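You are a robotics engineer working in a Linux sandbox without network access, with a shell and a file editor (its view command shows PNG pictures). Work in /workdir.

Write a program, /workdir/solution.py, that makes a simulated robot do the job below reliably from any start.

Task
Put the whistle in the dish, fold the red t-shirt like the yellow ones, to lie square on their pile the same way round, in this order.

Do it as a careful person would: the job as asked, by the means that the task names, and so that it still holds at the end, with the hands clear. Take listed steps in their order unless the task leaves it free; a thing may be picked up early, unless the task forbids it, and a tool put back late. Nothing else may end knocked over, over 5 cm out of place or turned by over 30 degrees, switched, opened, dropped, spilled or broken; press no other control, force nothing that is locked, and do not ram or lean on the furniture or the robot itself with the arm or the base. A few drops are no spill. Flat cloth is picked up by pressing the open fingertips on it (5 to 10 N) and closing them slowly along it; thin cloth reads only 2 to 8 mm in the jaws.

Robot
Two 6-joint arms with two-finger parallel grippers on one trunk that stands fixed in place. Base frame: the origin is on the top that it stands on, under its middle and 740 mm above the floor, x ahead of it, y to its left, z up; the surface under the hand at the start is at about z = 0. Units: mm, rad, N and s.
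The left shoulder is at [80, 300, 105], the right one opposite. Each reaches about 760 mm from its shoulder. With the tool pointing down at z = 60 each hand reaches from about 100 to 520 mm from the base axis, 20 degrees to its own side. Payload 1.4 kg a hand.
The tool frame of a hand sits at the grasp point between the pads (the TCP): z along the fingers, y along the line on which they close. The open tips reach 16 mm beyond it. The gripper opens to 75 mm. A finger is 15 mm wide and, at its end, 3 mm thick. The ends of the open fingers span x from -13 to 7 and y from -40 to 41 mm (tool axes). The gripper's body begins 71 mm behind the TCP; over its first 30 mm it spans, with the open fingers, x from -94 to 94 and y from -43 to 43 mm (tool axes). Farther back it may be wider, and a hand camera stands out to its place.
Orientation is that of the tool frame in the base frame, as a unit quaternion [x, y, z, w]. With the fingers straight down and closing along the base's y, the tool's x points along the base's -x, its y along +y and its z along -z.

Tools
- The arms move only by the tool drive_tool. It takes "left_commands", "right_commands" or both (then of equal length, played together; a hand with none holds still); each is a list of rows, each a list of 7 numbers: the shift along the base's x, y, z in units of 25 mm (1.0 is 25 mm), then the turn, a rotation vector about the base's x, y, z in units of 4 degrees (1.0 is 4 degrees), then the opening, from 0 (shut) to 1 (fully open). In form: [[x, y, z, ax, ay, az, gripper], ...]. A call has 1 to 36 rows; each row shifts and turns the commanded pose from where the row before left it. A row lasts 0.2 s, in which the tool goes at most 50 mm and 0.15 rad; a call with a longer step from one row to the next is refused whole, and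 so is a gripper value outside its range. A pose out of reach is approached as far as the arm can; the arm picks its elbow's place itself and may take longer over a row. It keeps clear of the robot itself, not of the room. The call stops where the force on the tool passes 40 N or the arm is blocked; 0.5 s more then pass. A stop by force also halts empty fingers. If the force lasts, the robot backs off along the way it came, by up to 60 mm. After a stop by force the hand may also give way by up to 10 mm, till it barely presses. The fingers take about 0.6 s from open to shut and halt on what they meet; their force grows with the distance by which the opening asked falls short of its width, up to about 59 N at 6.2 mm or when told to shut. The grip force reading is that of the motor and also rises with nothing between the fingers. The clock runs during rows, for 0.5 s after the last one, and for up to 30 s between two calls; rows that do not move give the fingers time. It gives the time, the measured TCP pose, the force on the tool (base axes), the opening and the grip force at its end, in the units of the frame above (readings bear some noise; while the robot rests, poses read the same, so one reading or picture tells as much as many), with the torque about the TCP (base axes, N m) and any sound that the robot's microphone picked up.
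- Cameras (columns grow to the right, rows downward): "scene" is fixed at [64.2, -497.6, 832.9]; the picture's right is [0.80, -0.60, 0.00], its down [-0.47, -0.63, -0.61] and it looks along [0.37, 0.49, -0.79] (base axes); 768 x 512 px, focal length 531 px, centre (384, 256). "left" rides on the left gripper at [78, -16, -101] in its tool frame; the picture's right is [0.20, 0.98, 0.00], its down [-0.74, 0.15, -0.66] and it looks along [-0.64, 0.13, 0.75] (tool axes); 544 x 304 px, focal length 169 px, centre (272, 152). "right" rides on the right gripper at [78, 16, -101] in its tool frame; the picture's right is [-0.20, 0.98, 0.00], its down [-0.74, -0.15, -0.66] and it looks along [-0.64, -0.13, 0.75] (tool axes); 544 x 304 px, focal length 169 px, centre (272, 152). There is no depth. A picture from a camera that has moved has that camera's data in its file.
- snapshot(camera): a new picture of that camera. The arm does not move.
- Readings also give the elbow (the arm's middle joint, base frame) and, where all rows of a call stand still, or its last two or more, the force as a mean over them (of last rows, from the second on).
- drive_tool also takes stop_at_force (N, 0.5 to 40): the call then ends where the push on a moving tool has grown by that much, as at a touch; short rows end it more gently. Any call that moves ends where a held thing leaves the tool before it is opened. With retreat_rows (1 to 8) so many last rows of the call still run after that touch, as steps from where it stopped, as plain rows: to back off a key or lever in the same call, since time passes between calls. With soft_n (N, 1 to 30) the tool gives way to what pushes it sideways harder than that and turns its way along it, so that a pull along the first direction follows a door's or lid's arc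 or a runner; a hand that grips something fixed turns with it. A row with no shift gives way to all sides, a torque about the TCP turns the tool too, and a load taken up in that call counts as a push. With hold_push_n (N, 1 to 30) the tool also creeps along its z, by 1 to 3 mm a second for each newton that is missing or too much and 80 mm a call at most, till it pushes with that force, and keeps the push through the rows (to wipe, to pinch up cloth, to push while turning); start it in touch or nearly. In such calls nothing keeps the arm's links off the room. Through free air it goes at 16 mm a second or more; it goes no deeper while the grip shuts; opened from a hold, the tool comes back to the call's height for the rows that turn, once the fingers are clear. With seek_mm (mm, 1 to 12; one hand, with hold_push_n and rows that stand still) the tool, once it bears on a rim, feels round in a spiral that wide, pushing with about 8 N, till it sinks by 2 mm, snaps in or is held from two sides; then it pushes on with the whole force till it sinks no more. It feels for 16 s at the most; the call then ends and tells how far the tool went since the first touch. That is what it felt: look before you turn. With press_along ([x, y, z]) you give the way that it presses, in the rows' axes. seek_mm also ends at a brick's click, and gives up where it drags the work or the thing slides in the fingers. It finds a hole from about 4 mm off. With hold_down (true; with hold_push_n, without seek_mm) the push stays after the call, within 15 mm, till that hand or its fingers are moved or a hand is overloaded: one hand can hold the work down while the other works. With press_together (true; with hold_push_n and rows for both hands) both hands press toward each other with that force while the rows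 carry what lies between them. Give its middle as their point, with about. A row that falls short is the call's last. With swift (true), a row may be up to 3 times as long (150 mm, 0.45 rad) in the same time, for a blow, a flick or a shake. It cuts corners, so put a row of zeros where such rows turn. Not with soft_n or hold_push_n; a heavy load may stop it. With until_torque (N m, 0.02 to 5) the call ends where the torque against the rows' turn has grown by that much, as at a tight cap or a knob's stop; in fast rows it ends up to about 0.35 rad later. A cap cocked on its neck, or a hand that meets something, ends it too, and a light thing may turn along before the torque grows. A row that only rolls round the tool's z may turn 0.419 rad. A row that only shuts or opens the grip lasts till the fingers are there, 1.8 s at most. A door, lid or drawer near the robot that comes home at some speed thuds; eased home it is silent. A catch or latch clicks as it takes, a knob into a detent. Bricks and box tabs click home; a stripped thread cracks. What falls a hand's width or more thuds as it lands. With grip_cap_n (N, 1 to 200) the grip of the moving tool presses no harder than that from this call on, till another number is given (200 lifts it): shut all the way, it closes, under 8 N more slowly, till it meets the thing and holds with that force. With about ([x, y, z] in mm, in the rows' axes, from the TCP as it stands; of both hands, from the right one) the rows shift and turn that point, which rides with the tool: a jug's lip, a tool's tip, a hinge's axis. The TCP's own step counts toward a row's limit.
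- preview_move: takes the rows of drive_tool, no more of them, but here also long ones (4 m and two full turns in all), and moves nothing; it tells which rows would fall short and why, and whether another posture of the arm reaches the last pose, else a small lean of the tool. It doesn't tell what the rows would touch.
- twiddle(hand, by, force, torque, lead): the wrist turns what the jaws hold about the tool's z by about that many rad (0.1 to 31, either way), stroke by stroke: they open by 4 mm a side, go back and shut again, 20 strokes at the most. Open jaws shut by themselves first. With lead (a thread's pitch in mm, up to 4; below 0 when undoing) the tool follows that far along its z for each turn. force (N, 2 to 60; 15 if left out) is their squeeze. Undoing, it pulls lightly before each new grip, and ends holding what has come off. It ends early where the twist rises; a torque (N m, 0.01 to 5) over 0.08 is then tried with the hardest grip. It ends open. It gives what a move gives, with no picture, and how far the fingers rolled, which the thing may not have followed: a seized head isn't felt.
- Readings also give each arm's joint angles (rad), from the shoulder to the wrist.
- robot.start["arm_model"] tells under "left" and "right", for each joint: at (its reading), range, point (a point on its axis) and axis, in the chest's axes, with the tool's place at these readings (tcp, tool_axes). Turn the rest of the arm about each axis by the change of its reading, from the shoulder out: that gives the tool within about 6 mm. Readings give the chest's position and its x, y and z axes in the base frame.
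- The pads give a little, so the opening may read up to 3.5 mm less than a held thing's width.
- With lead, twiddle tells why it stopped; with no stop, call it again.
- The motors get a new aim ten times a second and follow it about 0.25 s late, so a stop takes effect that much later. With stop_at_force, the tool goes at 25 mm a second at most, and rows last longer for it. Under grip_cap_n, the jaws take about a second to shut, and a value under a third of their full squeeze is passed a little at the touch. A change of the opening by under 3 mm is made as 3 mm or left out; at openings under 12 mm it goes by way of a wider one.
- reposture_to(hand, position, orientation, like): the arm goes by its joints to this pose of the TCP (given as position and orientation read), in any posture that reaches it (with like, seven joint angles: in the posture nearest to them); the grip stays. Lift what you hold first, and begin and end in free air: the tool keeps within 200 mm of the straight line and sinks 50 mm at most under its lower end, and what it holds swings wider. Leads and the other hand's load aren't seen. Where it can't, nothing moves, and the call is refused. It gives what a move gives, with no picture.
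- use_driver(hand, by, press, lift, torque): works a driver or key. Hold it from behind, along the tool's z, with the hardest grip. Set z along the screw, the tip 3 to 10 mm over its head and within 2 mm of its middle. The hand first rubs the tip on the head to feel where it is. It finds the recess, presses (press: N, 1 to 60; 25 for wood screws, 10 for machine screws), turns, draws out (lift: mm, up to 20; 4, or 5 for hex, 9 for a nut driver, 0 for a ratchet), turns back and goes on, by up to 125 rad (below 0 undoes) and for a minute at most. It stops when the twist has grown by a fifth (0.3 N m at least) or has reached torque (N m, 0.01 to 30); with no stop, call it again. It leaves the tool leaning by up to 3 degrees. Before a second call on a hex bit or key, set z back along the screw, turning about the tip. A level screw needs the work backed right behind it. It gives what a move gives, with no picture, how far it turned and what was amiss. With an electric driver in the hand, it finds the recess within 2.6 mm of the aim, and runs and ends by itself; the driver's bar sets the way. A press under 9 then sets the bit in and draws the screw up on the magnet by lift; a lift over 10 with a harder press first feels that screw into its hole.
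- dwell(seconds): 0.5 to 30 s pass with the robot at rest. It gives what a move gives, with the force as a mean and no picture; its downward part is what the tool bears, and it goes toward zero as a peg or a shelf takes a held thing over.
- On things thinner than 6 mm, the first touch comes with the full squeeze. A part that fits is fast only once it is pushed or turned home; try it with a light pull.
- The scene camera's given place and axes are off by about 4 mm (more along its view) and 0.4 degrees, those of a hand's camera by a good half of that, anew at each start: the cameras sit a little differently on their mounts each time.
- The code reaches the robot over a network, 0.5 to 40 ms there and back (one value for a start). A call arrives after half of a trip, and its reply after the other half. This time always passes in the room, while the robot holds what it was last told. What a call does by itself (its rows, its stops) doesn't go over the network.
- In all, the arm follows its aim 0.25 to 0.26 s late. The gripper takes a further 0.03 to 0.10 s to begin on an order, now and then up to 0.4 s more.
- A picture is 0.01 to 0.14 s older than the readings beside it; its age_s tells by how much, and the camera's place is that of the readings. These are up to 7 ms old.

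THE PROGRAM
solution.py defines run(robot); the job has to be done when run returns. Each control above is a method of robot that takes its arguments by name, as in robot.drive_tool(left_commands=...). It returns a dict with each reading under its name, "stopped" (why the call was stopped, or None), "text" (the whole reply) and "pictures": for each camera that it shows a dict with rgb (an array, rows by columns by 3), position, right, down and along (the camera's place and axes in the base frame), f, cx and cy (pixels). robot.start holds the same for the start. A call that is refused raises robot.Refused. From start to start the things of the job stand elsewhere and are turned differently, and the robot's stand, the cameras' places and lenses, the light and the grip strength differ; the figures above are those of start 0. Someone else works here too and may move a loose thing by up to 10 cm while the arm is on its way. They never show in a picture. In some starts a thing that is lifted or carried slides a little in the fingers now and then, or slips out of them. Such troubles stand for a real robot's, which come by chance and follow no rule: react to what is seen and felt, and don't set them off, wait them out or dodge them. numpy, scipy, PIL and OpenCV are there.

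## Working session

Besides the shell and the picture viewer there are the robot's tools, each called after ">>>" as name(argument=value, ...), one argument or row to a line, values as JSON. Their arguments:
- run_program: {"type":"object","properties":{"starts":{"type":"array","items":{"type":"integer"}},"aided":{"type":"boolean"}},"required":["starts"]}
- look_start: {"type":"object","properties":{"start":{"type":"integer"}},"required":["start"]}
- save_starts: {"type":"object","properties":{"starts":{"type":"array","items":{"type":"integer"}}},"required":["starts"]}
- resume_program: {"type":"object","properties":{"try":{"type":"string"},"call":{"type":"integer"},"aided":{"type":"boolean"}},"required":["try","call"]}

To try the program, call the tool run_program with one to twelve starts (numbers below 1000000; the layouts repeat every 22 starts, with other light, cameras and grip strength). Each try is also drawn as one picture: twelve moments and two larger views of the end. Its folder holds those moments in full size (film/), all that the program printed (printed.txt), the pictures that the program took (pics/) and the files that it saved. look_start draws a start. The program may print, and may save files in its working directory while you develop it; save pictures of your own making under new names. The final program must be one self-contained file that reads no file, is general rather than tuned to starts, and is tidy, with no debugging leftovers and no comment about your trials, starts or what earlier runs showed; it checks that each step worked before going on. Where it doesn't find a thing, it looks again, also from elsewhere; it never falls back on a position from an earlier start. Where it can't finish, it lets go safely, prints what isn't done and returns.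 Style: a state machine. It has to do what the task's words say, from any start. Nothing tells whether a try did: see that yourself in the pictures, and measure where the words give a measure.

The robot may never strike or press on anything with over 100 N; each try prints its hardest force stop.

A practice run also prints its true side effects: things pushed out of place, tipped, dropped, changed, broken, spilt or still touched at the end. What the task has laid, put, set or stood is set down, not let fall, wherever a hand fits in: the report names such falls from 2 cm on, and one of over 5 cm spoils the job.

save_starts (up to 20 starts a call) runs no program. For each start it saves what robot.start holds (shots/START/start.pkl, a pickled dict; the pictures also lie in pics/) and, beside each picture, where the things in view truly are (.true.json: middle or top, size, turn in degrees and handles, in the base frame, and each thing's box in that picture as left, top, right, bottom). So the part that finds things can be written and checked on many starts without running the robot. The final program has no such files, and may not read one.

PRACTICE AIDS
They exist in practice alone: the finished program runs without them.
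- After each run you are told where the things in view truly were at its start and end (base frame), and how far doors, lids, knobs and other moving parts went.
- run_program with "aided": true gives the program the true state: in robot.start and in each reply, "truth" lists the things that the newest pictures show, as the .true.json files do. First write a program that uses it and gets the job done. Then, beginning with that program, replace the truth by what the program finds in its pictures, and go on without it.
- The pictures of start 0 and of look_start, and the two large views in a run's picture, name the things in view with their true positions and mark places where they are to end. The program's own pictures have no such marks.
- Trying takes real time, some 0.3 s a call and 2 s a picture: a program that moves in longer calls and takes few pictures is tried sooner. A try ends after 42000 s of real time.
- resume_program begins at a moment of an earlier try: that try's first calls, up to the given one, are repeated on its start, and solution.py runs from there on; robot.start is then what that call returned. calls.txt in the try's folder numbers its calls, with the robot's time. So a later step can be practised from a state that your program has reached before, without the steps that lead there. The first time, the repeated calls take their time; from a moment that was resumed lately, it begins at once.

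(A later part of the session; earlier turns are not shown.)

```bash
cd /workdir && wc -l src/*.py dev/*.py dev/*.sh && cat src/job.py
```

```text
   140 src/base.py
   612 src/job.py
   168 src/motion.py
   213 src/plan.py
   183 src/shirt.py
    60 src/things.py
   221 src/vision.py
     2 dev/armmodel.py
    53 dev/ba.py
    44 dev/ba2.py
    31 dev/ba3.py
    10 dev/chain.py
    20 dev/cover.py
    10 dev/draw.py
     7 dev/ed.py
    38 dev/exp2.py
    76 dev/exp3.py
    43 dev/exp4.py
     4 dev/exp5.py
   277 dev/exp5lib.py
    31 dev/exp6.py
     4 dev/exp7.py
    36 dev/exp7lib.py
    38 dev/exp8.py
   136 dev/explib.py
    24 dev/fit2.py
    43 dev/fit3.py
    34 dev/fitcaps.py
    11 dev/full.py
    15 dev/grips.py
    18 dev/halfs.py
    21 dev/hang.py
   428 dev/job_038.py
   480 dev/job_039.py
    21 dev/late.py
     7 dev/lib.py
     7 dev/lk.py
    24 dev/looks.py
    81 dev/mock.py
    15 dev/montage.py
    25 dev/off.py
    12 dev/overlay.py
    20 dev/peeks.py
     4 dev/picno.py
     7 dev/piles.py
    13 dev/replay.py
     8 dev/res.py
    12 dev/show.py
    12 dev/snaps.py
    17 dev/stackpics.py
    24 dev/story.py
    25 dev/t_fit.py
    11 dev/t_reg.py
    13 dev/tops.py
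    69 dev/trace.py
    10 dev/tsize.py
    27 dev/util.py
    25 dev/views.py
    37 dev/views2.py
    39 dev/views3.py
     9 dev/views4.py
     2 dev/brief.sh
     2 dev/m3.sh
     2 dev/mk.sh
     3 dev/res.sh
     4 dev/see.sh
  4118 total


FOLD_U = 87.0

# A way to hang the shirt from two spots and lay it out again. length: between the hands, at most;
# drop: how far it hangs down; flap: what the left hand turns over at the end.
Lay = namedtuple("Lay", "name spots length drop flap", defaults=(0,))


def pair(left, right):
    return {"left": left, "right": right}


def mirrored(point, origin, normal):
    return point - 2 * normal * ((point - origin) @ normal)


class Job:
    """The state machine. Each state is a method that returns the name of the next one."""

    def __init__(self, robot):
        self.robot = robot
        self.arms = Arms(robot)
        self.plan = self.arms.plan
        self.eyes = Eyes(self.arms)
        self.pile = self.dish = self.whistle = self.held = self.cloth = self.fit = self.choice = None
        self.front = 0.0
        self.history = []
        self.failures = 0
        self.whistle_done = self.shirt_done = False

    def run(self):
        state = "survey"
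        for _ in range(MAX_STATES):
            log("STATE", state)
            try:
                state = getattr(self, state)()
            except (Stuck, self.robot.Refused) as trouble:
                log("TROUBLE", trouble, where())
                self.failures += 1
                state = self.recover()
            if state == "done" or self.failures > 10:
                break
        self.let_go()
        with contextlib.suppress(Stuck, self.robot.Refused):
            self.arms.travel({h: self.arms.parked(h) for h in HANDS})
        if not self.whistle_done:
            print("Not done: the whistle is not in the dish.")
        if not self.shirt_done:
            print("Not done: the red t-shirt does not lie neatly folded on the pile.")

    def recover(self):
        if self.held and self.arms.width("left") > 10 and self.failures < 6:
            return "place_whistle"
        self.let_go()
        return "inspect" if self.whistle_done else "find_whistle" if self.pile else "survey"

    # ---- Looking

    def look(self, lookout=0):
        self.arms.travel({h: Pose(*self.arms.kin[h].forward(q), 0.0 if h == "left" and self.held else 0.3)
                          for h, q in LOOKOUTS[lookout].items()})
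        pictures = []
        for camera in ("scene",) + HANDS:
            pictures.append(self.eyes.picture(camera))
            self.eyes.learn(pictures[-1])
        return pictures

    def look_at_pile(self):
        """Pictures from straight over two opposite corners of the pile, where its height does not shift its edges."""
        arms, pictures = self.arms, []
        for lookout, corner in zip(LOOKOUTS[1:3], self.pile.corners()[::2]):
            axes = arms.kin["left"].forward(lookout["left"])[1]
            goal = pair(Pose(at_height(corner, 460) - axes @ LEFT_CAMERA, axes, 0.3), arms.parked("right"))
            arms.travel(*self.plan.track(goal, [goal]))
            pictures.append(self.eyes.picture("left"))
        return pictures

    def table(self):
        return TABLE.points[..., 0] < self.front - 12

    def free_table(self):
        """The table beside the pile, as far as the left hand reaches."""
        return self.table() & ~self.pile.holds(TABLE.points, 40) & (norm(TABLE.points - self.plan.kin["left"].base) < 700)

    def around(self, thing):
        return self.free_table() & (norm(TABLE.points - thing.centre) < 190)

    def search(self, find, area, pictures):
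        """Find a thing, with more pictures from other places where need be."""
        thing = find(pictures, area) or find(pictures[1:], area)
        for lookout in (3, 2, 0):
            if thing is None:
                more = self.look(lookout)
                pictures = pictures + more
                thing = find(pictures, area) or find(more, area) or find(more[1:], area)
        if thing is None:
            raise Stuck("a thing is not in sight")
        return thing

    def keep_off(self):
        self.plan.blocks = [self.pile._replace(half=self.pile.half + 12, top=PILE_TOP + 5), self.dish]

    def left_limit(self):
        """How far to the left the shirt may be spread."""
        return min(self.pile.corners()[:, 1].min() - 45, self.dish.corners()[:, 1].min() - 25, 60)

    def survey(self):
        self.eyes.learn(self.eyes.picture("scene"))
        pictures = self.look(0) + self.look(1)
        self.front = front_edge(pictures)
        self.pile = self.search(find_pile, self.table(), pictures)
        log("pile", self.pile, "front", self.front, variant(self))
        return "find_whistle"

    # ---- Moving

    def reading(self, hand, point):
        """What the hand's position reads when it truly is at this point."""
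        return point - self.eyes.error(hand, point)

    def stop(self, points, azimuths, leans=None, room=0):
        """Poses with the shut fingertips at these points."""
        tips = {h: self.plan.within_reach(h, self.reading(h, p), room) for h, p in points.items()}
        return {h: Pose.from_tip(p, self.plan.easy(h, p, azimuths[h], (leans or {}).get(h, 0)), 0.0) for h, p in tips.items()}

    def rehearse(self, poses):
        """Hover over poses that the hands are to reach later, to see how far off their readings are there."""
        self.arms.hover({h: p._replace(grip=0.3) for h, p in poses.items()}, 45)
        for hand in poses:
            picture = self.eyes.picture(hand)
            log("  rehearse", hand, picture.trust, self.eyes.error(hand, self.arms.pose(hand).position))

    def lower(self, hands):
        """Bring what these hands hold down to the table, clear of the pile and the dish."""
        start = {h: self.arms.aim[h] for h in hands}
        points = {h: at_height(self.whistle.centre, 6) if self.held else at_height(p.tip, 25) for h, p in start.items()}
        if not self.held:
            shift = Y * max(max(p[1] for p in points.values()) - self.left_limit() + 60, 0)
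            points = {h: p - shift for h, p in points.items()}
        azimuths = {h: self.arms.joints(h)[0] - self.arms.joints(h)[5] for h in hands}
        above = {h: at_height(p, max(start[h].tip[2] * 0.8, 100)) for h, p in points.items()}
        self.arms.move(*self.plan.track(start, [self.stop(above, azimuths), self.stop(points, azimuths)]), by_joints=True)

    def let_go(self):
        """Lower what the hands may hold, open them and lift them clear."""
        arms = self.arms
        for hands in (HANDS, ["right"], ["left"]):
            arms.settle(hands)
            holding = [h for h in hands if arms.grip[h] == 0 and arms.width(h) > 1 and arms.aim[h].tip[2] > 75]
            with contextlib.suppress(Stuck, self.robot.Refused):
                if holding:
                    self.lower(holding)
            busy = [h for h in hands if arms.grip[h] == 0 or arms.aim[h].tip[2] < 65]
            with contextlib.suppress(Stuck, self.robot.Refused):
                if busy:
                    arms.release(busy, 0.45)
        self.held = None

    # ---- The whistle

    def astride(self, point, thing):
        return self.plan.astride("left", point, thing.yaw, self.arms.pose("left").axes, self.held and self.held.axes)

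    def close_look(self, find, thing, grip, distance):
        """Hover by a thing with the left hand until its camera shows the thing where it was expected."""
        for _ in range(4):
            point = self.reading("left", thing.centre) + 24 * UP
            axes = self.astride(point, thing)
            self.arms.hover({"left": Pose(point - axes @ vec(18, 0, distance), axes, grip)}, 0, 50)
            area, pictures = self.around(thing), [self.eyes.picture("left")]
            found = find(pictures, area) or find(pictures + [self.eyes.picture("scene")], area)
            log("close", thing, found)
            if found and norm(found.centre - thing.centre) < 25 and abs(wrap(found.yaw - thing.yaw, np.pi)) < 0.35:
                return found
            before, thing = thing, found or self.search(find, self.free_table(), self.look(1))
            if not found and norm(thing.centre - before.centre) < 12:
                return thing
        raise Stuck("a thing does not stay put")

    def touch_down(self, thing, z, grip):
        """Lower the left hand over a thing to this height, and on until it touches."""
        arms = self.arms
        point = thing.centre - self.eyes.error("left", arms.pose("left").position) + z * UP
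        pose = Pose(point, self.astride(point, thing), grip)
        arms.hover({"left": pose}, 42, 50)
        arms.move({"left": pose._replace(position=point + 24 * UP)}, pace=(10, 0.14))
        arms.arrive({"left": arms.aim["left"]})
        arms.move({"left": arms.aim["left"]._replace(position=arms.aim["left"].position - 19 * UP)}, pace=(10, 0.14))
        arms.play([{"left": arms.aim["left"]}] * 7, hold_push_n=3, press_along=[0, 0, -1])
        arms.settle(["left"], 6.0)

    def find_whistle(self):
        pictures = self.look(1)
        self.dish = self.search(find_dish, self.free_table(), pictures)
        self.whistle = self.search(find_whistle, self.free_table(), pictures)
        self.keep_off()
        log("whistle", self.whistle, "dish", self.dish)
        self.whistle_done = self.dish.holds(self.whistle.centre, -14)
        if not self.whistle_done:
            return "pick_whistle"
        self.failures = 0
        return "done" if self.shirt_done else "inspect"

    def pick_whistle(self):
        arms = self.arms
        self.whistle = self.close_look(find_whistle, self.whistle, 0.65, 95)
        self.touch_down(self.whistle, 16, 0.65)
        arms.move(arms.shifted(["left"], 3 * UP))
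        arms.play([{"left": arms.aim["left"]._replace(grip=0.0)}], grip_cap_n=20)
        if not 10 < arms.width("left") < 30:
            arms.release(["left"], 0.65)
            raise Stuck("the whistle is not in the jaws")
        self.held = arms.pose("left")
        arms.move(arms.shifted(["left"], 35 * UP), pace=(20, 0.14))
        return "place_whistle"

    def place_whistle(self):
        self.dish = self.close_look(find_dish, self.dish, 0.0, 150)
        self.arms.check_hold(["left"])
        self.touch_down(self.dish, self.held.position[2] + 4, 0.0)
        self.held = None
        self.arms.release(["left"], 0.42)
        return "find_whistle"

    # ---- Spreading the shirt

    def inspect(self):
        """Look at the shirt and choose the next step."""
        last = self.history[-1] if self.history and self.failures < 3 else None
        pictures = self.look(0)
        self.cloth = Cloth(View(pictures, 6))
        for lookout in (1, 2):
            if self.cloth.hidden > (0.02 if last in ("first side", "second side", "half") else 0.08):
                pictures += self.look(lookout)
                self.cloth = Cloth(View(pictures, 6))
        self.pile = find_pile(pictures, self.table()) or self.pile
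        self.dish = find_dish(pictures, self.around(self.dish)) or self.dish
        self.keep_off()
        self.fit = max((Fit(self.cloth, shape) for shape in SHAPES), key=lambda fit: fit.score)
        dump(self, pictures)
        if last == "half" and self.pile.holds(self.cloth.centre, 40):
            self.did("stack")
            return "check_pile"
        if last in ("second side", "half") and self.squared(214, 22, 218):
            return "stack"
        if last in ("first side", "second side") and self.squared(425, 30, 203):
            return "fold_in_half"
        if last == "first side" and self.half_folded():
            return "fold_second_side"
        if len(self.history) >= MAX_ACTIONS or late(self):
            return "done"
        for self.choice in self.lays(last):
            if self.can_lay(self.choice):
                return "lay"
        return "drag_out"

    def did(self, name):
        self.history.append(name)
        self.failures = 0
        return "inspect"

    def spot(self, edge, inward=None, depth=27, **how):
        inward = self.cloth.inward(edge) if inward is None else inward
        return Spot.edge(edge + (depth + 4 * (self.failures % 3)) * inward, bearing(inward), **how)

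    def corner(self, place, outward):
        """The spot for the cloth's corner near a place of the fitted shape."""
        return self.spot(self.cloth.extreme(self.fit.rotation @ unit((*outward, 0)), self.fit.place(vec(*place, 0))))

    def edge(self, place):
        return self.spot(self.cloth.nearest_edge(self.fit.place(vec(*place, 0))))

    def hem_corner(self):
        """The spot for the far hem corner, taken from the side."""
        return self.spot(self.cloth.nearest_edge(self.fit.place(vec(150, -24, 0))), -self.fit.rotation[:, 0], 24,
                         play=0.3, tilt=0.08)

    def lays(self, last):
        """Ways to go on from how the shirt lies, the best first."""
        fit, cloth = self.fit, self.cloth
        shape = fit.shape if fit.score > (0.25 if last == "sleeves" else 0.42) and last else None
        twice = self.history[-2:] == [last] * 2
        if shape is SIDEWAYS and cloth.face_up and fit.score > 0.74:
            hem, shoulder = self.hem_corner(), Spot.pinch(fit.place(vec(FOLD_U, -378, 0)), bearing(fit.rotation[:, 0]), 0.3)
            yield Lay("first side", pair(hem, shoulder), (hem.point - shoulder.point) @ fit.rotation[:, 1] + 6, 340, 122)
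        if shape is SIDEWAYS and not cloth.face_up and not twice:
            for place in ((82, -412), (110, -397)):
                yield Lay("side", pair(self.corner((150, 0), (1, 1)), self.edge(place)), 385, 350)
        if shape is SIDEWAYS:
            yield Lay("diagonal", pair(self.corner((-125, 0), (-1, 1)), self.corner((248, -310), (1, -0.2))), 480, 295)
        if shape is HEM_LEFT:
< truncated lines 361-431 >
...f.arms.check_hold(stops[0])

    def span(self):
        left, right = (self.arms.pose(h).tip for h in HANDS)
        return norm(left + self.eyes.error("left", left) - right - self.eyes.error("right", right))

    def stretch(self, length):
        """Part the hands until the cloth is taut or this long. Returns how far apart they can be."""
        arms = self.arms
        while (before := self.span()) < length - 8:
            step = min((length - before) / 2, 13)
            arms.move({h: arms.aim[h]._replace(position=arms.aim[h].position + sign * step * Y)
                       for h, sign in pair(1, -1).items()})
            pull = (arms.read("right", "force") - arms.read("left", "force"))[1] / 2
            if pull > 8 or self.span() - before < 2 or (pull > 2.4 and self.span() - before < 1.5 * step):
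                return self.span() - 8
        return min(self.span(), length)

    def lay(self):
        """Hang the shirt from two points and draw it toward the robot while it comes down."""
        arms, lay = self.arms, self.choice
        grasps, stops, azimuths, _ = self.plan_lift(lay)
        self.grasp(grasps)
        self.lift(stops, (70, 0.25))
        length = lay.length if lay.flap else self.stretch(lay.length)
        ends = self.lay_ends(lay, length)
        tops = self.lay_tops(lay, ends, ends["right"][0] + lay.drop + 84)
        x = min(self.front + 44, *(self.plan.within_reach(h, p)[0] for h, p in tops.items()))
        tops = self.lay_tops(lay, ends, x)
        log("lay", length, ends, tops)
        stops = [self.stop({h: p + (tops[h] - p) * s for h, p in ends.items()}, azimuths) for s in (1, 0.75, 0.5, 0.25, 0)]
        if lay.flap:
            stops += [self.stop({**ends, "left": ends["left"] + lay.flap * vec(ahead, 0, up)}, azimuths, {"left": 0.8 * ahead * Y})
                      for ahead, up in ((0.4, 0.12), (0.8, -0.05), (1, -0.3))]
        stops = self.plan.track(arms.aim, stops)
        rows = arms.path(stops[0], pace=(48, 0.2), by_joints=True)
        rows += rows[-1:] * 4
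        arms.play(rows + arms.through(stops[1:], rows[-1], pace=(55, 0.22), by_joints=True))
        arms.check_hold(HANDS)
        arms.release(HANDS, brushes={"left": X} if lay.flap else {})
        return self.did(lay.name)

    def drag_spots(self):
        """Where one hand may take the shirt, the best first: a loose end, else anywhere inside its outline."""
        cloth = self.cloth
        beside = self.table() & ~self.pile.holds(TABLE.points, 55) & ~self.dish.holds(TABLE.points, 35)
        if self.failures < 2:
            if not self.history:
                tip = cloth.extreme(Y)
            else:
                tip = cloth.ends()[0] if self.history[-1] == "drag" else cloth.extreme(X)
            if TABLE.sample(beside, tip[None]):
                yield self.spot(tip, play=1.0)
        for area, z in ((beside, 0), (self.pile.holds(TABLE.points, -30), PILE_TOP)):
            depth = np.minimum(cloth.depth, self.front - 35 - TABLE.points[..., 0]) * area
            inner = TABLE.points[depth > np.clip(depth.max() - 5, 15, 28)]
            for k in range(4 if len(inner) else 0):
                way = heading(2.0 * (len(self.history) + self.failures + k))
                yield Spot.pinch(at_height(inner[(inner @ way).argmax()], z))

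    def plan_drag(self):
        top = vec(335, self.left_limit() - 90, 555)
        end = top - vec(5, 520, 531)
        for spot in self.drag_spots():
            up = [at_height(spot.point * (1 - s) + top * s, z + spot.point[2] * (1 - s))
                  for s, z in ((0, 65), (0.1, 205), (0.4, 390), (1, top[2]))]
            try:
                grasps, cost = self.plan_grasps({"right": spot}, {"right": top})
                if cost < 3.5:
                    return grasps, self.plan.track({"right": grasps["right"].pose}, [
                        self.stop({"right": p}, {"right": grasps["right"].azimuth})
                        for p in up + [top + (end - top) * s for s in (0.25, 0.5, 0.75, 1)]])
            except Stuck:
                continue
        raise Stuck("the shirt is out of reach")

    def drag_out(self):
        """Lift the shirt by one point and lay it out in a line, so that a far corner comes to its end."""
        grasps, stops = self.plan_drag()
        self.grasp(grasps, 100)
        self.lift(stops[:4], (90, 0.28))
        self.arms.move(*stops[4:], pace=(65, 0.25), by_joints=True)
        self.arms.check_hold(["right"])
        self.arms.release(["right"], 0.45)
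        return self.did("drag")

    # ---- Folding

    def first_fold(self):
        """A point of the folded edge, the direction across the shirt, and how far in the collar's middle and the hem's corner lie."""
        fit = self.fit
        near = [self.cloth.extreme(-fit.rotation[:, 0], fit.place(vec(-FOLD_U, y, 0)), 60) for y in (-340, -50)]
        across = np.cross(unit(near[1] - near[0]), UP)
        return near[0], across, *((fit.place(np.array([(0, -412, 0), (150, 0, 0)])) - near[0]) @ across)

    def half_folded(self):
        if self.fit.shape is not SIDEWAYS or self.cloth.face_up:
            return False
        collar, hem = self.first_fold()[2:]
        log("first fold: collar", collar, "hem", hem, self.cloth.area)
        return self.fit.score > 0.68 and abs(collar - FOLD_U) < 22 and abs(hem - 150 - FOLD_U) < 35

    def squared(self, length, tolerance, widest):
        """Whether the shirt is a tidy rectangle of this length and of the pile's width."""
        box = self.cloth.box(np.pi / 2)
        log("squared", box, self.cloth.excess(box), self.cloth.cover(box))
        return (abs(2 * box.half[0] - length) < tolerance and 152 < 2 * box.half[1] < widest
                and self.cloth.excess(box).max() < 24 and self.cloth.cover(box) > 0.9)

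    def dragged(self, drag):
        """How far the shirt's trailing end has truly come in a drag by about so much."""
        view, way = View([self.eyes.picture("scene")], 6), unit(drag)
        tail = (np.abs(self.cloth.depth) < 25) & ((TABLE.points - self.cloth.extreme(-way)) @ way < 70)
        misses = Grid((-35, -45), (36, 46), 2.5).points.reshape(-1, 3)
        seen = TABLE.sample(view.seen * np.where(view.red, 1, -1), TABLE.points[tail] + drag + misses[:, None])
        agreement = (seen * np.where(self.cloth.mask[tail], 1, -1)).sum(axis=1) / (np.abs(seen).sum(axis=1) + 200)
        log("dragged", drag, misses[(agreement - norm(misses) / 800).argmax()], agreement.max(), np.abs(seen).mean())
        return drag + misses[(agreement - norm(misses) / 800).argmax()] * (np.abs(seen).mean() > 0.25)

    def turn_over(self, spots, goals, drag=0 * X):
        """Carry two spots of an edge in an arc to their goals, like the page of a book; drag the shirt first."""
        onward = unit(sum(goals[h] - s.point for h, s in spots.items()) * vec(1, 1, 0))
        spans = {h: (goals[h] - s.point) @ onward for h, s in spots.items()}

        def stop(grasps, angle, shift):
            share = np.interp(angle, (0.6, 2.6), (0, 1))
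            return self.stop({h: goals[h] + shift - span * onward * (1 + np.cos(angle)) / 2
                              + min(0.45 * span, 150) * np.sin(angle) * UP for h, span in spans.items()},
                             {h: g.azimuth + share * flip_roll(g.bearing, onward) for h, g in grasps.items()},
                             dict.fromkeys(HANDS, 0.85 * share * np.cross(UP, onward)))

        def route(grasps, moved):
            pull, steps = drag + 16 * unit(drag), int(np.ceil(norm(drag) / 45))
            places = [(0.6, min(k / steps, 1) * pull) for k in range(steps + 2)] if steps else [(0.6, drag)]
            places += [(0.6 + (np.pi - 0.6) * s, pull + (moved - pull) * s) for s in np.linspace(0, 1, 9)[1:]]
            return self.plan.track({h: g.pose for h, g in grasps.items()}, [stop(grasps, *place) for place in places])

        later = ({h: p + drag for h, p in goals.items()}, 0.0, onward)
        self.rehearse(route(self.plan_grasps(spots, *later)[0], drag)[-1])
        grasps, cost = self.plan_grasps(spots, *later)
        self.grasp(grasps)
        stops = route(grasps, drag)
        log("turn", [s.point.round() for s in spots.values()], goals, drag, cost, self.plan.risk(stops))
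        poses([{h: g.pose for h, g in grasps.items()}] + stops)
        self.lift(stops[:-8] if drag.any() else stops, (35, 0.2))
        if drag.any():
            stops = route(grasps, self.dragged(drag))
            peek(self)
            self.arms.move(*stops[-8:], pace=(35, 0.2), by_joints=True)
            self.arms.check_hold(HANDS)
        self.arms.arrive(stops[-1])
        peek(self)
        self.arms.release(HANDS, brushes=dict.fromkeys(HANDS, onward))

    def fold_second_side(self):
        """Turn the far side over, a little farther at the hem than at the sleeve, which keeps it shut later on."""
        edge, across, collar, hem = self.first_fold()
        spots = pair(self.hem_corner(), self.spot(self.cloth.nearest_edge(self.fit.place(vec(236, -291, 0))),
                                                  self.fit.rotation @ heading(np.pi + 0.3), 23, play=0.3, tilt=0.3))
        widths = pair(np.clip(hem - 76, 150, 162), np.clip(2 * collar + 4, 174, 180))
        left, right = (s.point + (widths[h] - (s.point - edge) @ across) * across for h, s in spots.items())
        self.turn_over(spots, {h: mirrored(s.point, left, np.cross(unit(left - right), UP)) + 15 * UP for h, s in spots.items()})
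        return self.did("second side")

    def fold_in_half(self):
        """Draw the strip by its hem to where both hands have room, and lay the hem on the shoulders."""
        box = self.cloth.box(np.pi / 2)
        along, sides = heading(box.yaw), pair(heading(box.yaw - np.pi / 2), heading(box.yaw + np.pi / 2))
        depth = 26 + 3 * self.failures
        spots = {h: Spot(self.cloth.inside_corner(along, side, depth, 22), box.yaw + np.pi + 0.1, 0.25, depth + 21.0, (0.17, 0.08, 0))
                 for h, side in sides.items()}
        half = norm(spots["left"].point - spots["right"].point) / 2 + SPREAD
        goals = {h: box.centre - (box.half[0] - depth - 28) * along + half * side + 20 * UP for h, side in sides.items()}
        distance = max(min(self.pile.corners()[:, 1].min() - 52, 24) - box.centre[1], 0)
        ahead = np.clip(290 - box.centre[0] - distance * along[0], 0, 0.14 * distance)
        self.turn_over(spots, goals, distance * along + ahead * X)
        return self.did("half")

    def stack(self):
        """Lift the folded shirt by its fold, set its collar on that of the pile and lay it down from there."""
        arms, box = self.arms, self.cloth.box(np.pi / 2)
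        pile = self.pile = self.search(find_pile, self.table(), keep(self, self.look_at_pile()))
        along, side, out = heading(box.yaw), heading(box.yaw - np.pi / 2), heading(pile.yaw)
        spots = {h: Spot(self.cloth.rim(box.centre + sign * HALF * side, along) + DEPTH * heading(box.yaw + np.pi + SKEW),
                         box.yaw + np.pi + SKEW, 0.15, DEPTH + 22.0, (0.28, 0.2), -0.25 * sign * side)
                 for h, sign in pair(1, -1).items()}
        start = (spots["left"].point + spots["right"].point) / 2
        offsets = {h: PART * (s.point - start) for h, s in spots.items()}
        collar, swing = box.local(self.cloth.collar(box)), wrap(pile.yaw + np.pi - box.yaw)
        edge = pile.centre - FOLDED_HALF[0] * out + 0.3 * collar[1] * np.cross(UP, out) + pile.top * UP
        hang = box.local(start)[0] - collar[0]

        def frame(swung, flipped):
            return turn(swing * swung * UP) @ turn(np.pi * flipped * side)

        def upright(z):
            """The place at this height over the pile that is nearest to its rear edge and within the left hand's reach."""
            tip = self.reading("left", edge + frame(1, 0.5) @ offsets["left"] + z * UP)
            return edge + z * UP + out * ((self.plan.within_reach("left", tip - 8 * out, RING) - tip) @ out - 4)

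        top, over, touch = start - 0.6 * hang * along + (hang + 90) * UP, upright(hang + 55), upright(hang - 12)
        end = edge + (113 + hang / 2) * out + 20 * UP
        carry = [(start + (top - start) * vec(s * s, s * s, s), 0, s / 2) for s in (0.2, 0.45, 0.7, 1)]
        carry += [(top + (over - top) * s, min(1.25 * s, 1), 0.5) for s in (0.2, 0.4, 0.6, 0.8, 1)]
        down = [(touch + (end - touch) * vec(s, s, s ** 1.25), 1, 0.5 + s / 2) for s in np.linspace(0, 1, 7)]

        def stop(grasps, centre, swung, flipped):
            ridges = {h: heading(g.bearing + np.pi / 2) for h, g in grasps.items()}
            return (self.stop({h: centre + frame(swung, flipped) @ offset for h, offset in offsets.items()},
                              {h: g.azimuth + swing * swung + flip_roll(g.bearing, -along) * flipped for h, g in grasps.items()},
                              dict.fromkeys(HANDS, 1.4 * np.cross(UP, out) * max(flipped - 0.5, 0)), RING),
                    {h: (ridges[h] @ g.pose.axes, frame(swung, flipped) @ ridges[h]) for h, g in grasps.items()})

        def route(grasps):
            return self.plan.track({h: g.pose for h, g in grasps.items()}, *zip(*(stop(grasps, *p) for p in carry + down)))

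        later = ({h: end + frame(1, 1) @ offset for h, offset in offsets.items()}, swing, -along)
        self.rehearse(route(self.plan_grasps(spots, *later)[0])[-1])
        grasps, cost = self.plan_grasps(spots, *later)
        self.grasp(grasps)
        stops = route(grasps)
        log("stack", [s.point.round() for s in spots.values()], hang, pile, end, cost, self.plan.risk(stops))
        poses([{h: g.pose for h, g in grasps.items()}] + stops)
        log("off hinge", [[round(np.degrees(np.arccos(np.clip(st[h].axes @ hs[h][0] @ hs[h][1], -1, 1)))) for h in HANDS] for st, (w, hs) in zip(stops, (stop(grasps, *p) for p in carry + down))])
        peek(self)
        self.lift(stops[:len(carry)], (35, 0.2))
        arms.arrive(stops[len(carry) - 1])
        peek(self)
        arms.play(arms.through(stops[len(carry):], pace=(28, 0.2), by_joints=True), slack=80)
        arms.check_hold(HANDS)
        arms.arrive(stops[-1])
        peek(self)
        arms.release(HANDS, brushes=dict.fromkeys(HANDS, out))
        self.did("stack")
        return "check_pile"

    def check_pile(self):
        pictures = keep(self, self.look_at_pile())
        cloth = self.cloth = Cloth(View(pictures, PILE_TOP + 10, 40))
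        box = cloth.box(self.pile.yaw)
        misses = np.abs(self.pile.local(box.corners())[:, :2]) - FOLDED_HALF
        log("ON PILE", box, self.pile, misses.round(), cloth.excess(box), cloth.cover(box), cloth.face_up)
        dump(self, pictures, PILE_TOP + 10, 40)
        self.shirt_done = (cloth.face_up and np.abs(misses).max() < 22 and cloth.excess(box).max() < 16
                           and cloth.cover(box) > 0.92)
        return "find_whistle" if self.shirt_done else "inspect"


def run(robot):
    Job(Traced(robot)).run()
```

```bash
cd /workdir && cat dev/m3.sh dev/res.sh dev/mk.sh dev/trace.py dev/res.py
```

```text
#!/bin/bash
cd /workdir; for p in ${PILES:-292,282 285,215 255,109}; do echo PILE $p; PILE=$p STEP=${STEP:-10} PYTHONDONTWRITEBYTECODE=1 python3 dev/mock.py; grep "TROUBLE\|^turn" /tmp/mock/log.txt;  grep -A18 "^stack" /tmp/mock/log.txt | sed -n "${L:-1,3p;6p;12p;18p}"; done
#!/bin/bash
# res.sh "last step" "states to stop at" "NAME=value,..."
cd /workdir; echo "RESUME=['$1']; STOP_AT='${2:-drag_out lay}'.split(); SET=dict($3)" > /tmp/cfg.py; dev/mk.sh /tmp/cfg.py dev/res.py $4
#!/bin/bash
cd /workdir; cat src/base.py src/plan.py src/motion.py src/vision.py src/things.py src/shirt.py src/job.py dev/armmodel.py dev/trace.py "$@" > solution.py

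# ---- development only: logs every call and saves the readings with each picture
import time as _time, builtins as _b, json as _json, pickle as _pickle
_LOG=[]
def log(*a):
    if not _LOG: _LOG.append(open('log.txt','w'))
    _b.print(*map(_fmt,a),file=_LOG[0],flush=True)
def _fmt(v):
    if isinstance(v,Block): return f"<{v.centre[0]:.0f},{v.centre[1]:.0f} {np.degrees(v.yaw):.0f}d {2*v.half[0]:.0f}x{2*v.half[1]:.0f}>"
    if isinstance(v,dict): return '{'+' '.join(f'{k}:{_fmt(x)}' for k,x in v.items())+'}'
    if isinstance(v,(list,tuple,np.ndarray)): return '['+','.join(_fmt(x) for x in v)+']'
    if isinstance(v,(float,np.floating)): return f'{v:.0f}' if abs(v)>=20 or np.isinf(v) or v==round(v) else f'{v:.2f}'
    return str(v)
class Traced:
    def __init__(self,robot):
        self.r=robot; self.start=dict(robot.start); self.Refused=robot.Refused; self.w0=_time.time(); self.n=0; self.shots=0
        if 'left_position' not in self.start: self.start.update(robot.dwell(seconds=0.5))
        self.start.setdefault('arm_model',ARM_MODEL); self.last=self.start; self.truth=self.start.get('truth')
    def __getattr__(self,name):
        def call(**k):
            r=getattr(self.r,name)(**k); self.n+=1
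            if r.get('truth'): self.truth=r['truth']
            if name=='preview_move':
                if 'short' in r['text']: log('   preview:',r['text'].replace('\n',' / ')[:200])
            elif name=='snapshot':
                self.shots+=1
                _json.dump({k_:v for k_,v in self.last.items() if k_ not in ('pictures','text','arm_model','truth')}|{'truth':self.truth,'camera':k['camera']},open(f'state_{self.shots:03d}.json','w'))
                s=self.shirt()
                log(f"[{self.n}] snap {self.shots} {k['camera']}",{a:s[a] for a in ('own_corners','neck','lies_open','top_z') if a in s} if s and k['camera']=='scene' else '')
            else:
                self.last=r; hs=[h for h in HANDS if h+'_commands' in k] or HANDS
                extra=[l[:160] for l in r['text'].split('\n') if not l.startswith(('left_','right_','time','chest')) and 'joints allow' not in l]
                log(f"[{self.n}] w{_time.time()-self.w0:.0f} t{r['time']}",*[f"| {h[0]} {np.round(r[h+'_position']).astype(int).tolist()} F{np.round(r[h+'_force']).astype(int).tolist()} w{r[h+'_gripper_width']} g{r[h+'_grip_force']:.0f}" for h in hs],r['stopped'] or '',*extra)
            return r
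        return call
    def shirt(self):
        for t in self.truth or []:
            if t['name']=='red t-shirt': return t
MAX_STATES=80; MAX_ACTIONS=13; LATE=2500; HALF=56; SKEW=0.17; SPREAD=3; RING=6; DEPTH=32; PART=1.03
def variant(job):
    global HALF
    HALF=(52,60)[int(job.robot.start['left_position'][0]*10)%2]
    return f'VARIANT HALF={HALF}'
def peek(job):
    log('PEEK',job.robot.shots+1)
    n=job.robot.shots+1; P={c:job.robot.snapshot(camera=c)['pictures'][c] for c in ('scene',)+HANDS}
    for p in P.values(): p['rgb']=cv2.imencode('.jpg',np.uint8(p['rgb']),[1,97])[1]
    _pickle.dump(dict(pics=P,pile=tuple(job.pile),neutral=job.eyes.neutral,readings={k:v for k,v in job.arms.readings.items() if k.startswith(HANDS)}),open(f'peek_{n:03d}.pkl','wb'))
def late(job): return _time.time()-job.robot.w0>LATE
def keep(job,pictures):
    job.kept=getattr(job,'kept',0)+1
    _pickle.dump(dict(pics=[{**vars(p),'rgb':np.uint8(p.rgb)} for p in pictures],truth=job.robot.truth,pile=tuple(job.pile),history=list(job.history)),open(f'over_{job.kept:02d}.pkl','wb'))
    return pictures
def dump(job,pictures,z=6,choosy=3):
    C,Q=(np.array(a) for a in zip(*(p.flatten(TABLE,z) for p in pictures))); W=(Q/(Q.max(0)+1e-9))[...,None]**choosy
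    c=(C*W).sum(0)/(W.sum(0)+1e-12); im=np.uint8(np.clip(np.exp(c)*125-8,0,255)*(Q.max(0)>0)[...,None])
    job.dumps=getattr(job,'dumps',0)+1; f=job.fit; s=job.robot.shirt()
    _pickle.dump(dict(im=im,colours=np.float16(c),quality=np.float16(Q.max(0)),history=list(job.history),failures=job.failures,truth=job.robot.truth,call=job.robot.n,
        outline=f.place(f.shape.outline),matched=f.matched,score=f.score,shape=f.shape.name,pile=tuple(job.pile),dish=tuple(job.dish),front=job.front,errors=job.eyes.errors,grain=np.float16(job.eyes.grain),weight=job.eyes.weight>0),open(f'look_{job.dumps:02d}.pkl','wb'))
    log('LOOK',job.dumps,'call',job.robot.n,job.history[-1:],f'{f.shape.name} {f.score:.2f} area {job.cloth.area:.0f} print {job.cloth.print.sum()*6.25:.0f} hidden {job.cloth.hidden:.2f} trust',[p.trust for p in pictures])

def poses(stops):
    for st in stops: log('     ',*[f"{h[0]} {_fmt(p.tip.round())} z{_fmt(p.axes[:,2].round(1))} y{_fmt(p.axes[:,1].round(1))}" for h,p in st.items()])
def where():
    import traceback,sys
    tb=sys.exc_info()[2]; names=[f.name for f in traceback.extract_tb(tb)][2:]
    while tb.tb_next: tb=tb.tb_next
    v=tb.tb_frame.f_locals
    return '@'+'>'.join(n for n in names if n[0]!='<')+(f" {v['hand']} {_fmt(np.reshape(v['positions'],(-1,3))[0])} {_fmt(v['axes'][0].T.round(1))}" if 'positions' in v else '')
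def run(robot):
    job=Job(Traced(robot))
    if job.robot.start['time']>5:
        job.survey(); job.dish=job.search(find_dish,job.free_table(),job.look(1)); job.keep_off()
        job.whistle_done=True; job.history=list(RESUME); job.survey=lambda:'inspect'; job.find_whistle=lambda:'done'
        for s in STOP_AT: setattr(job,s,lambda:'done')
        globals().update(SET)
    job.run()
```

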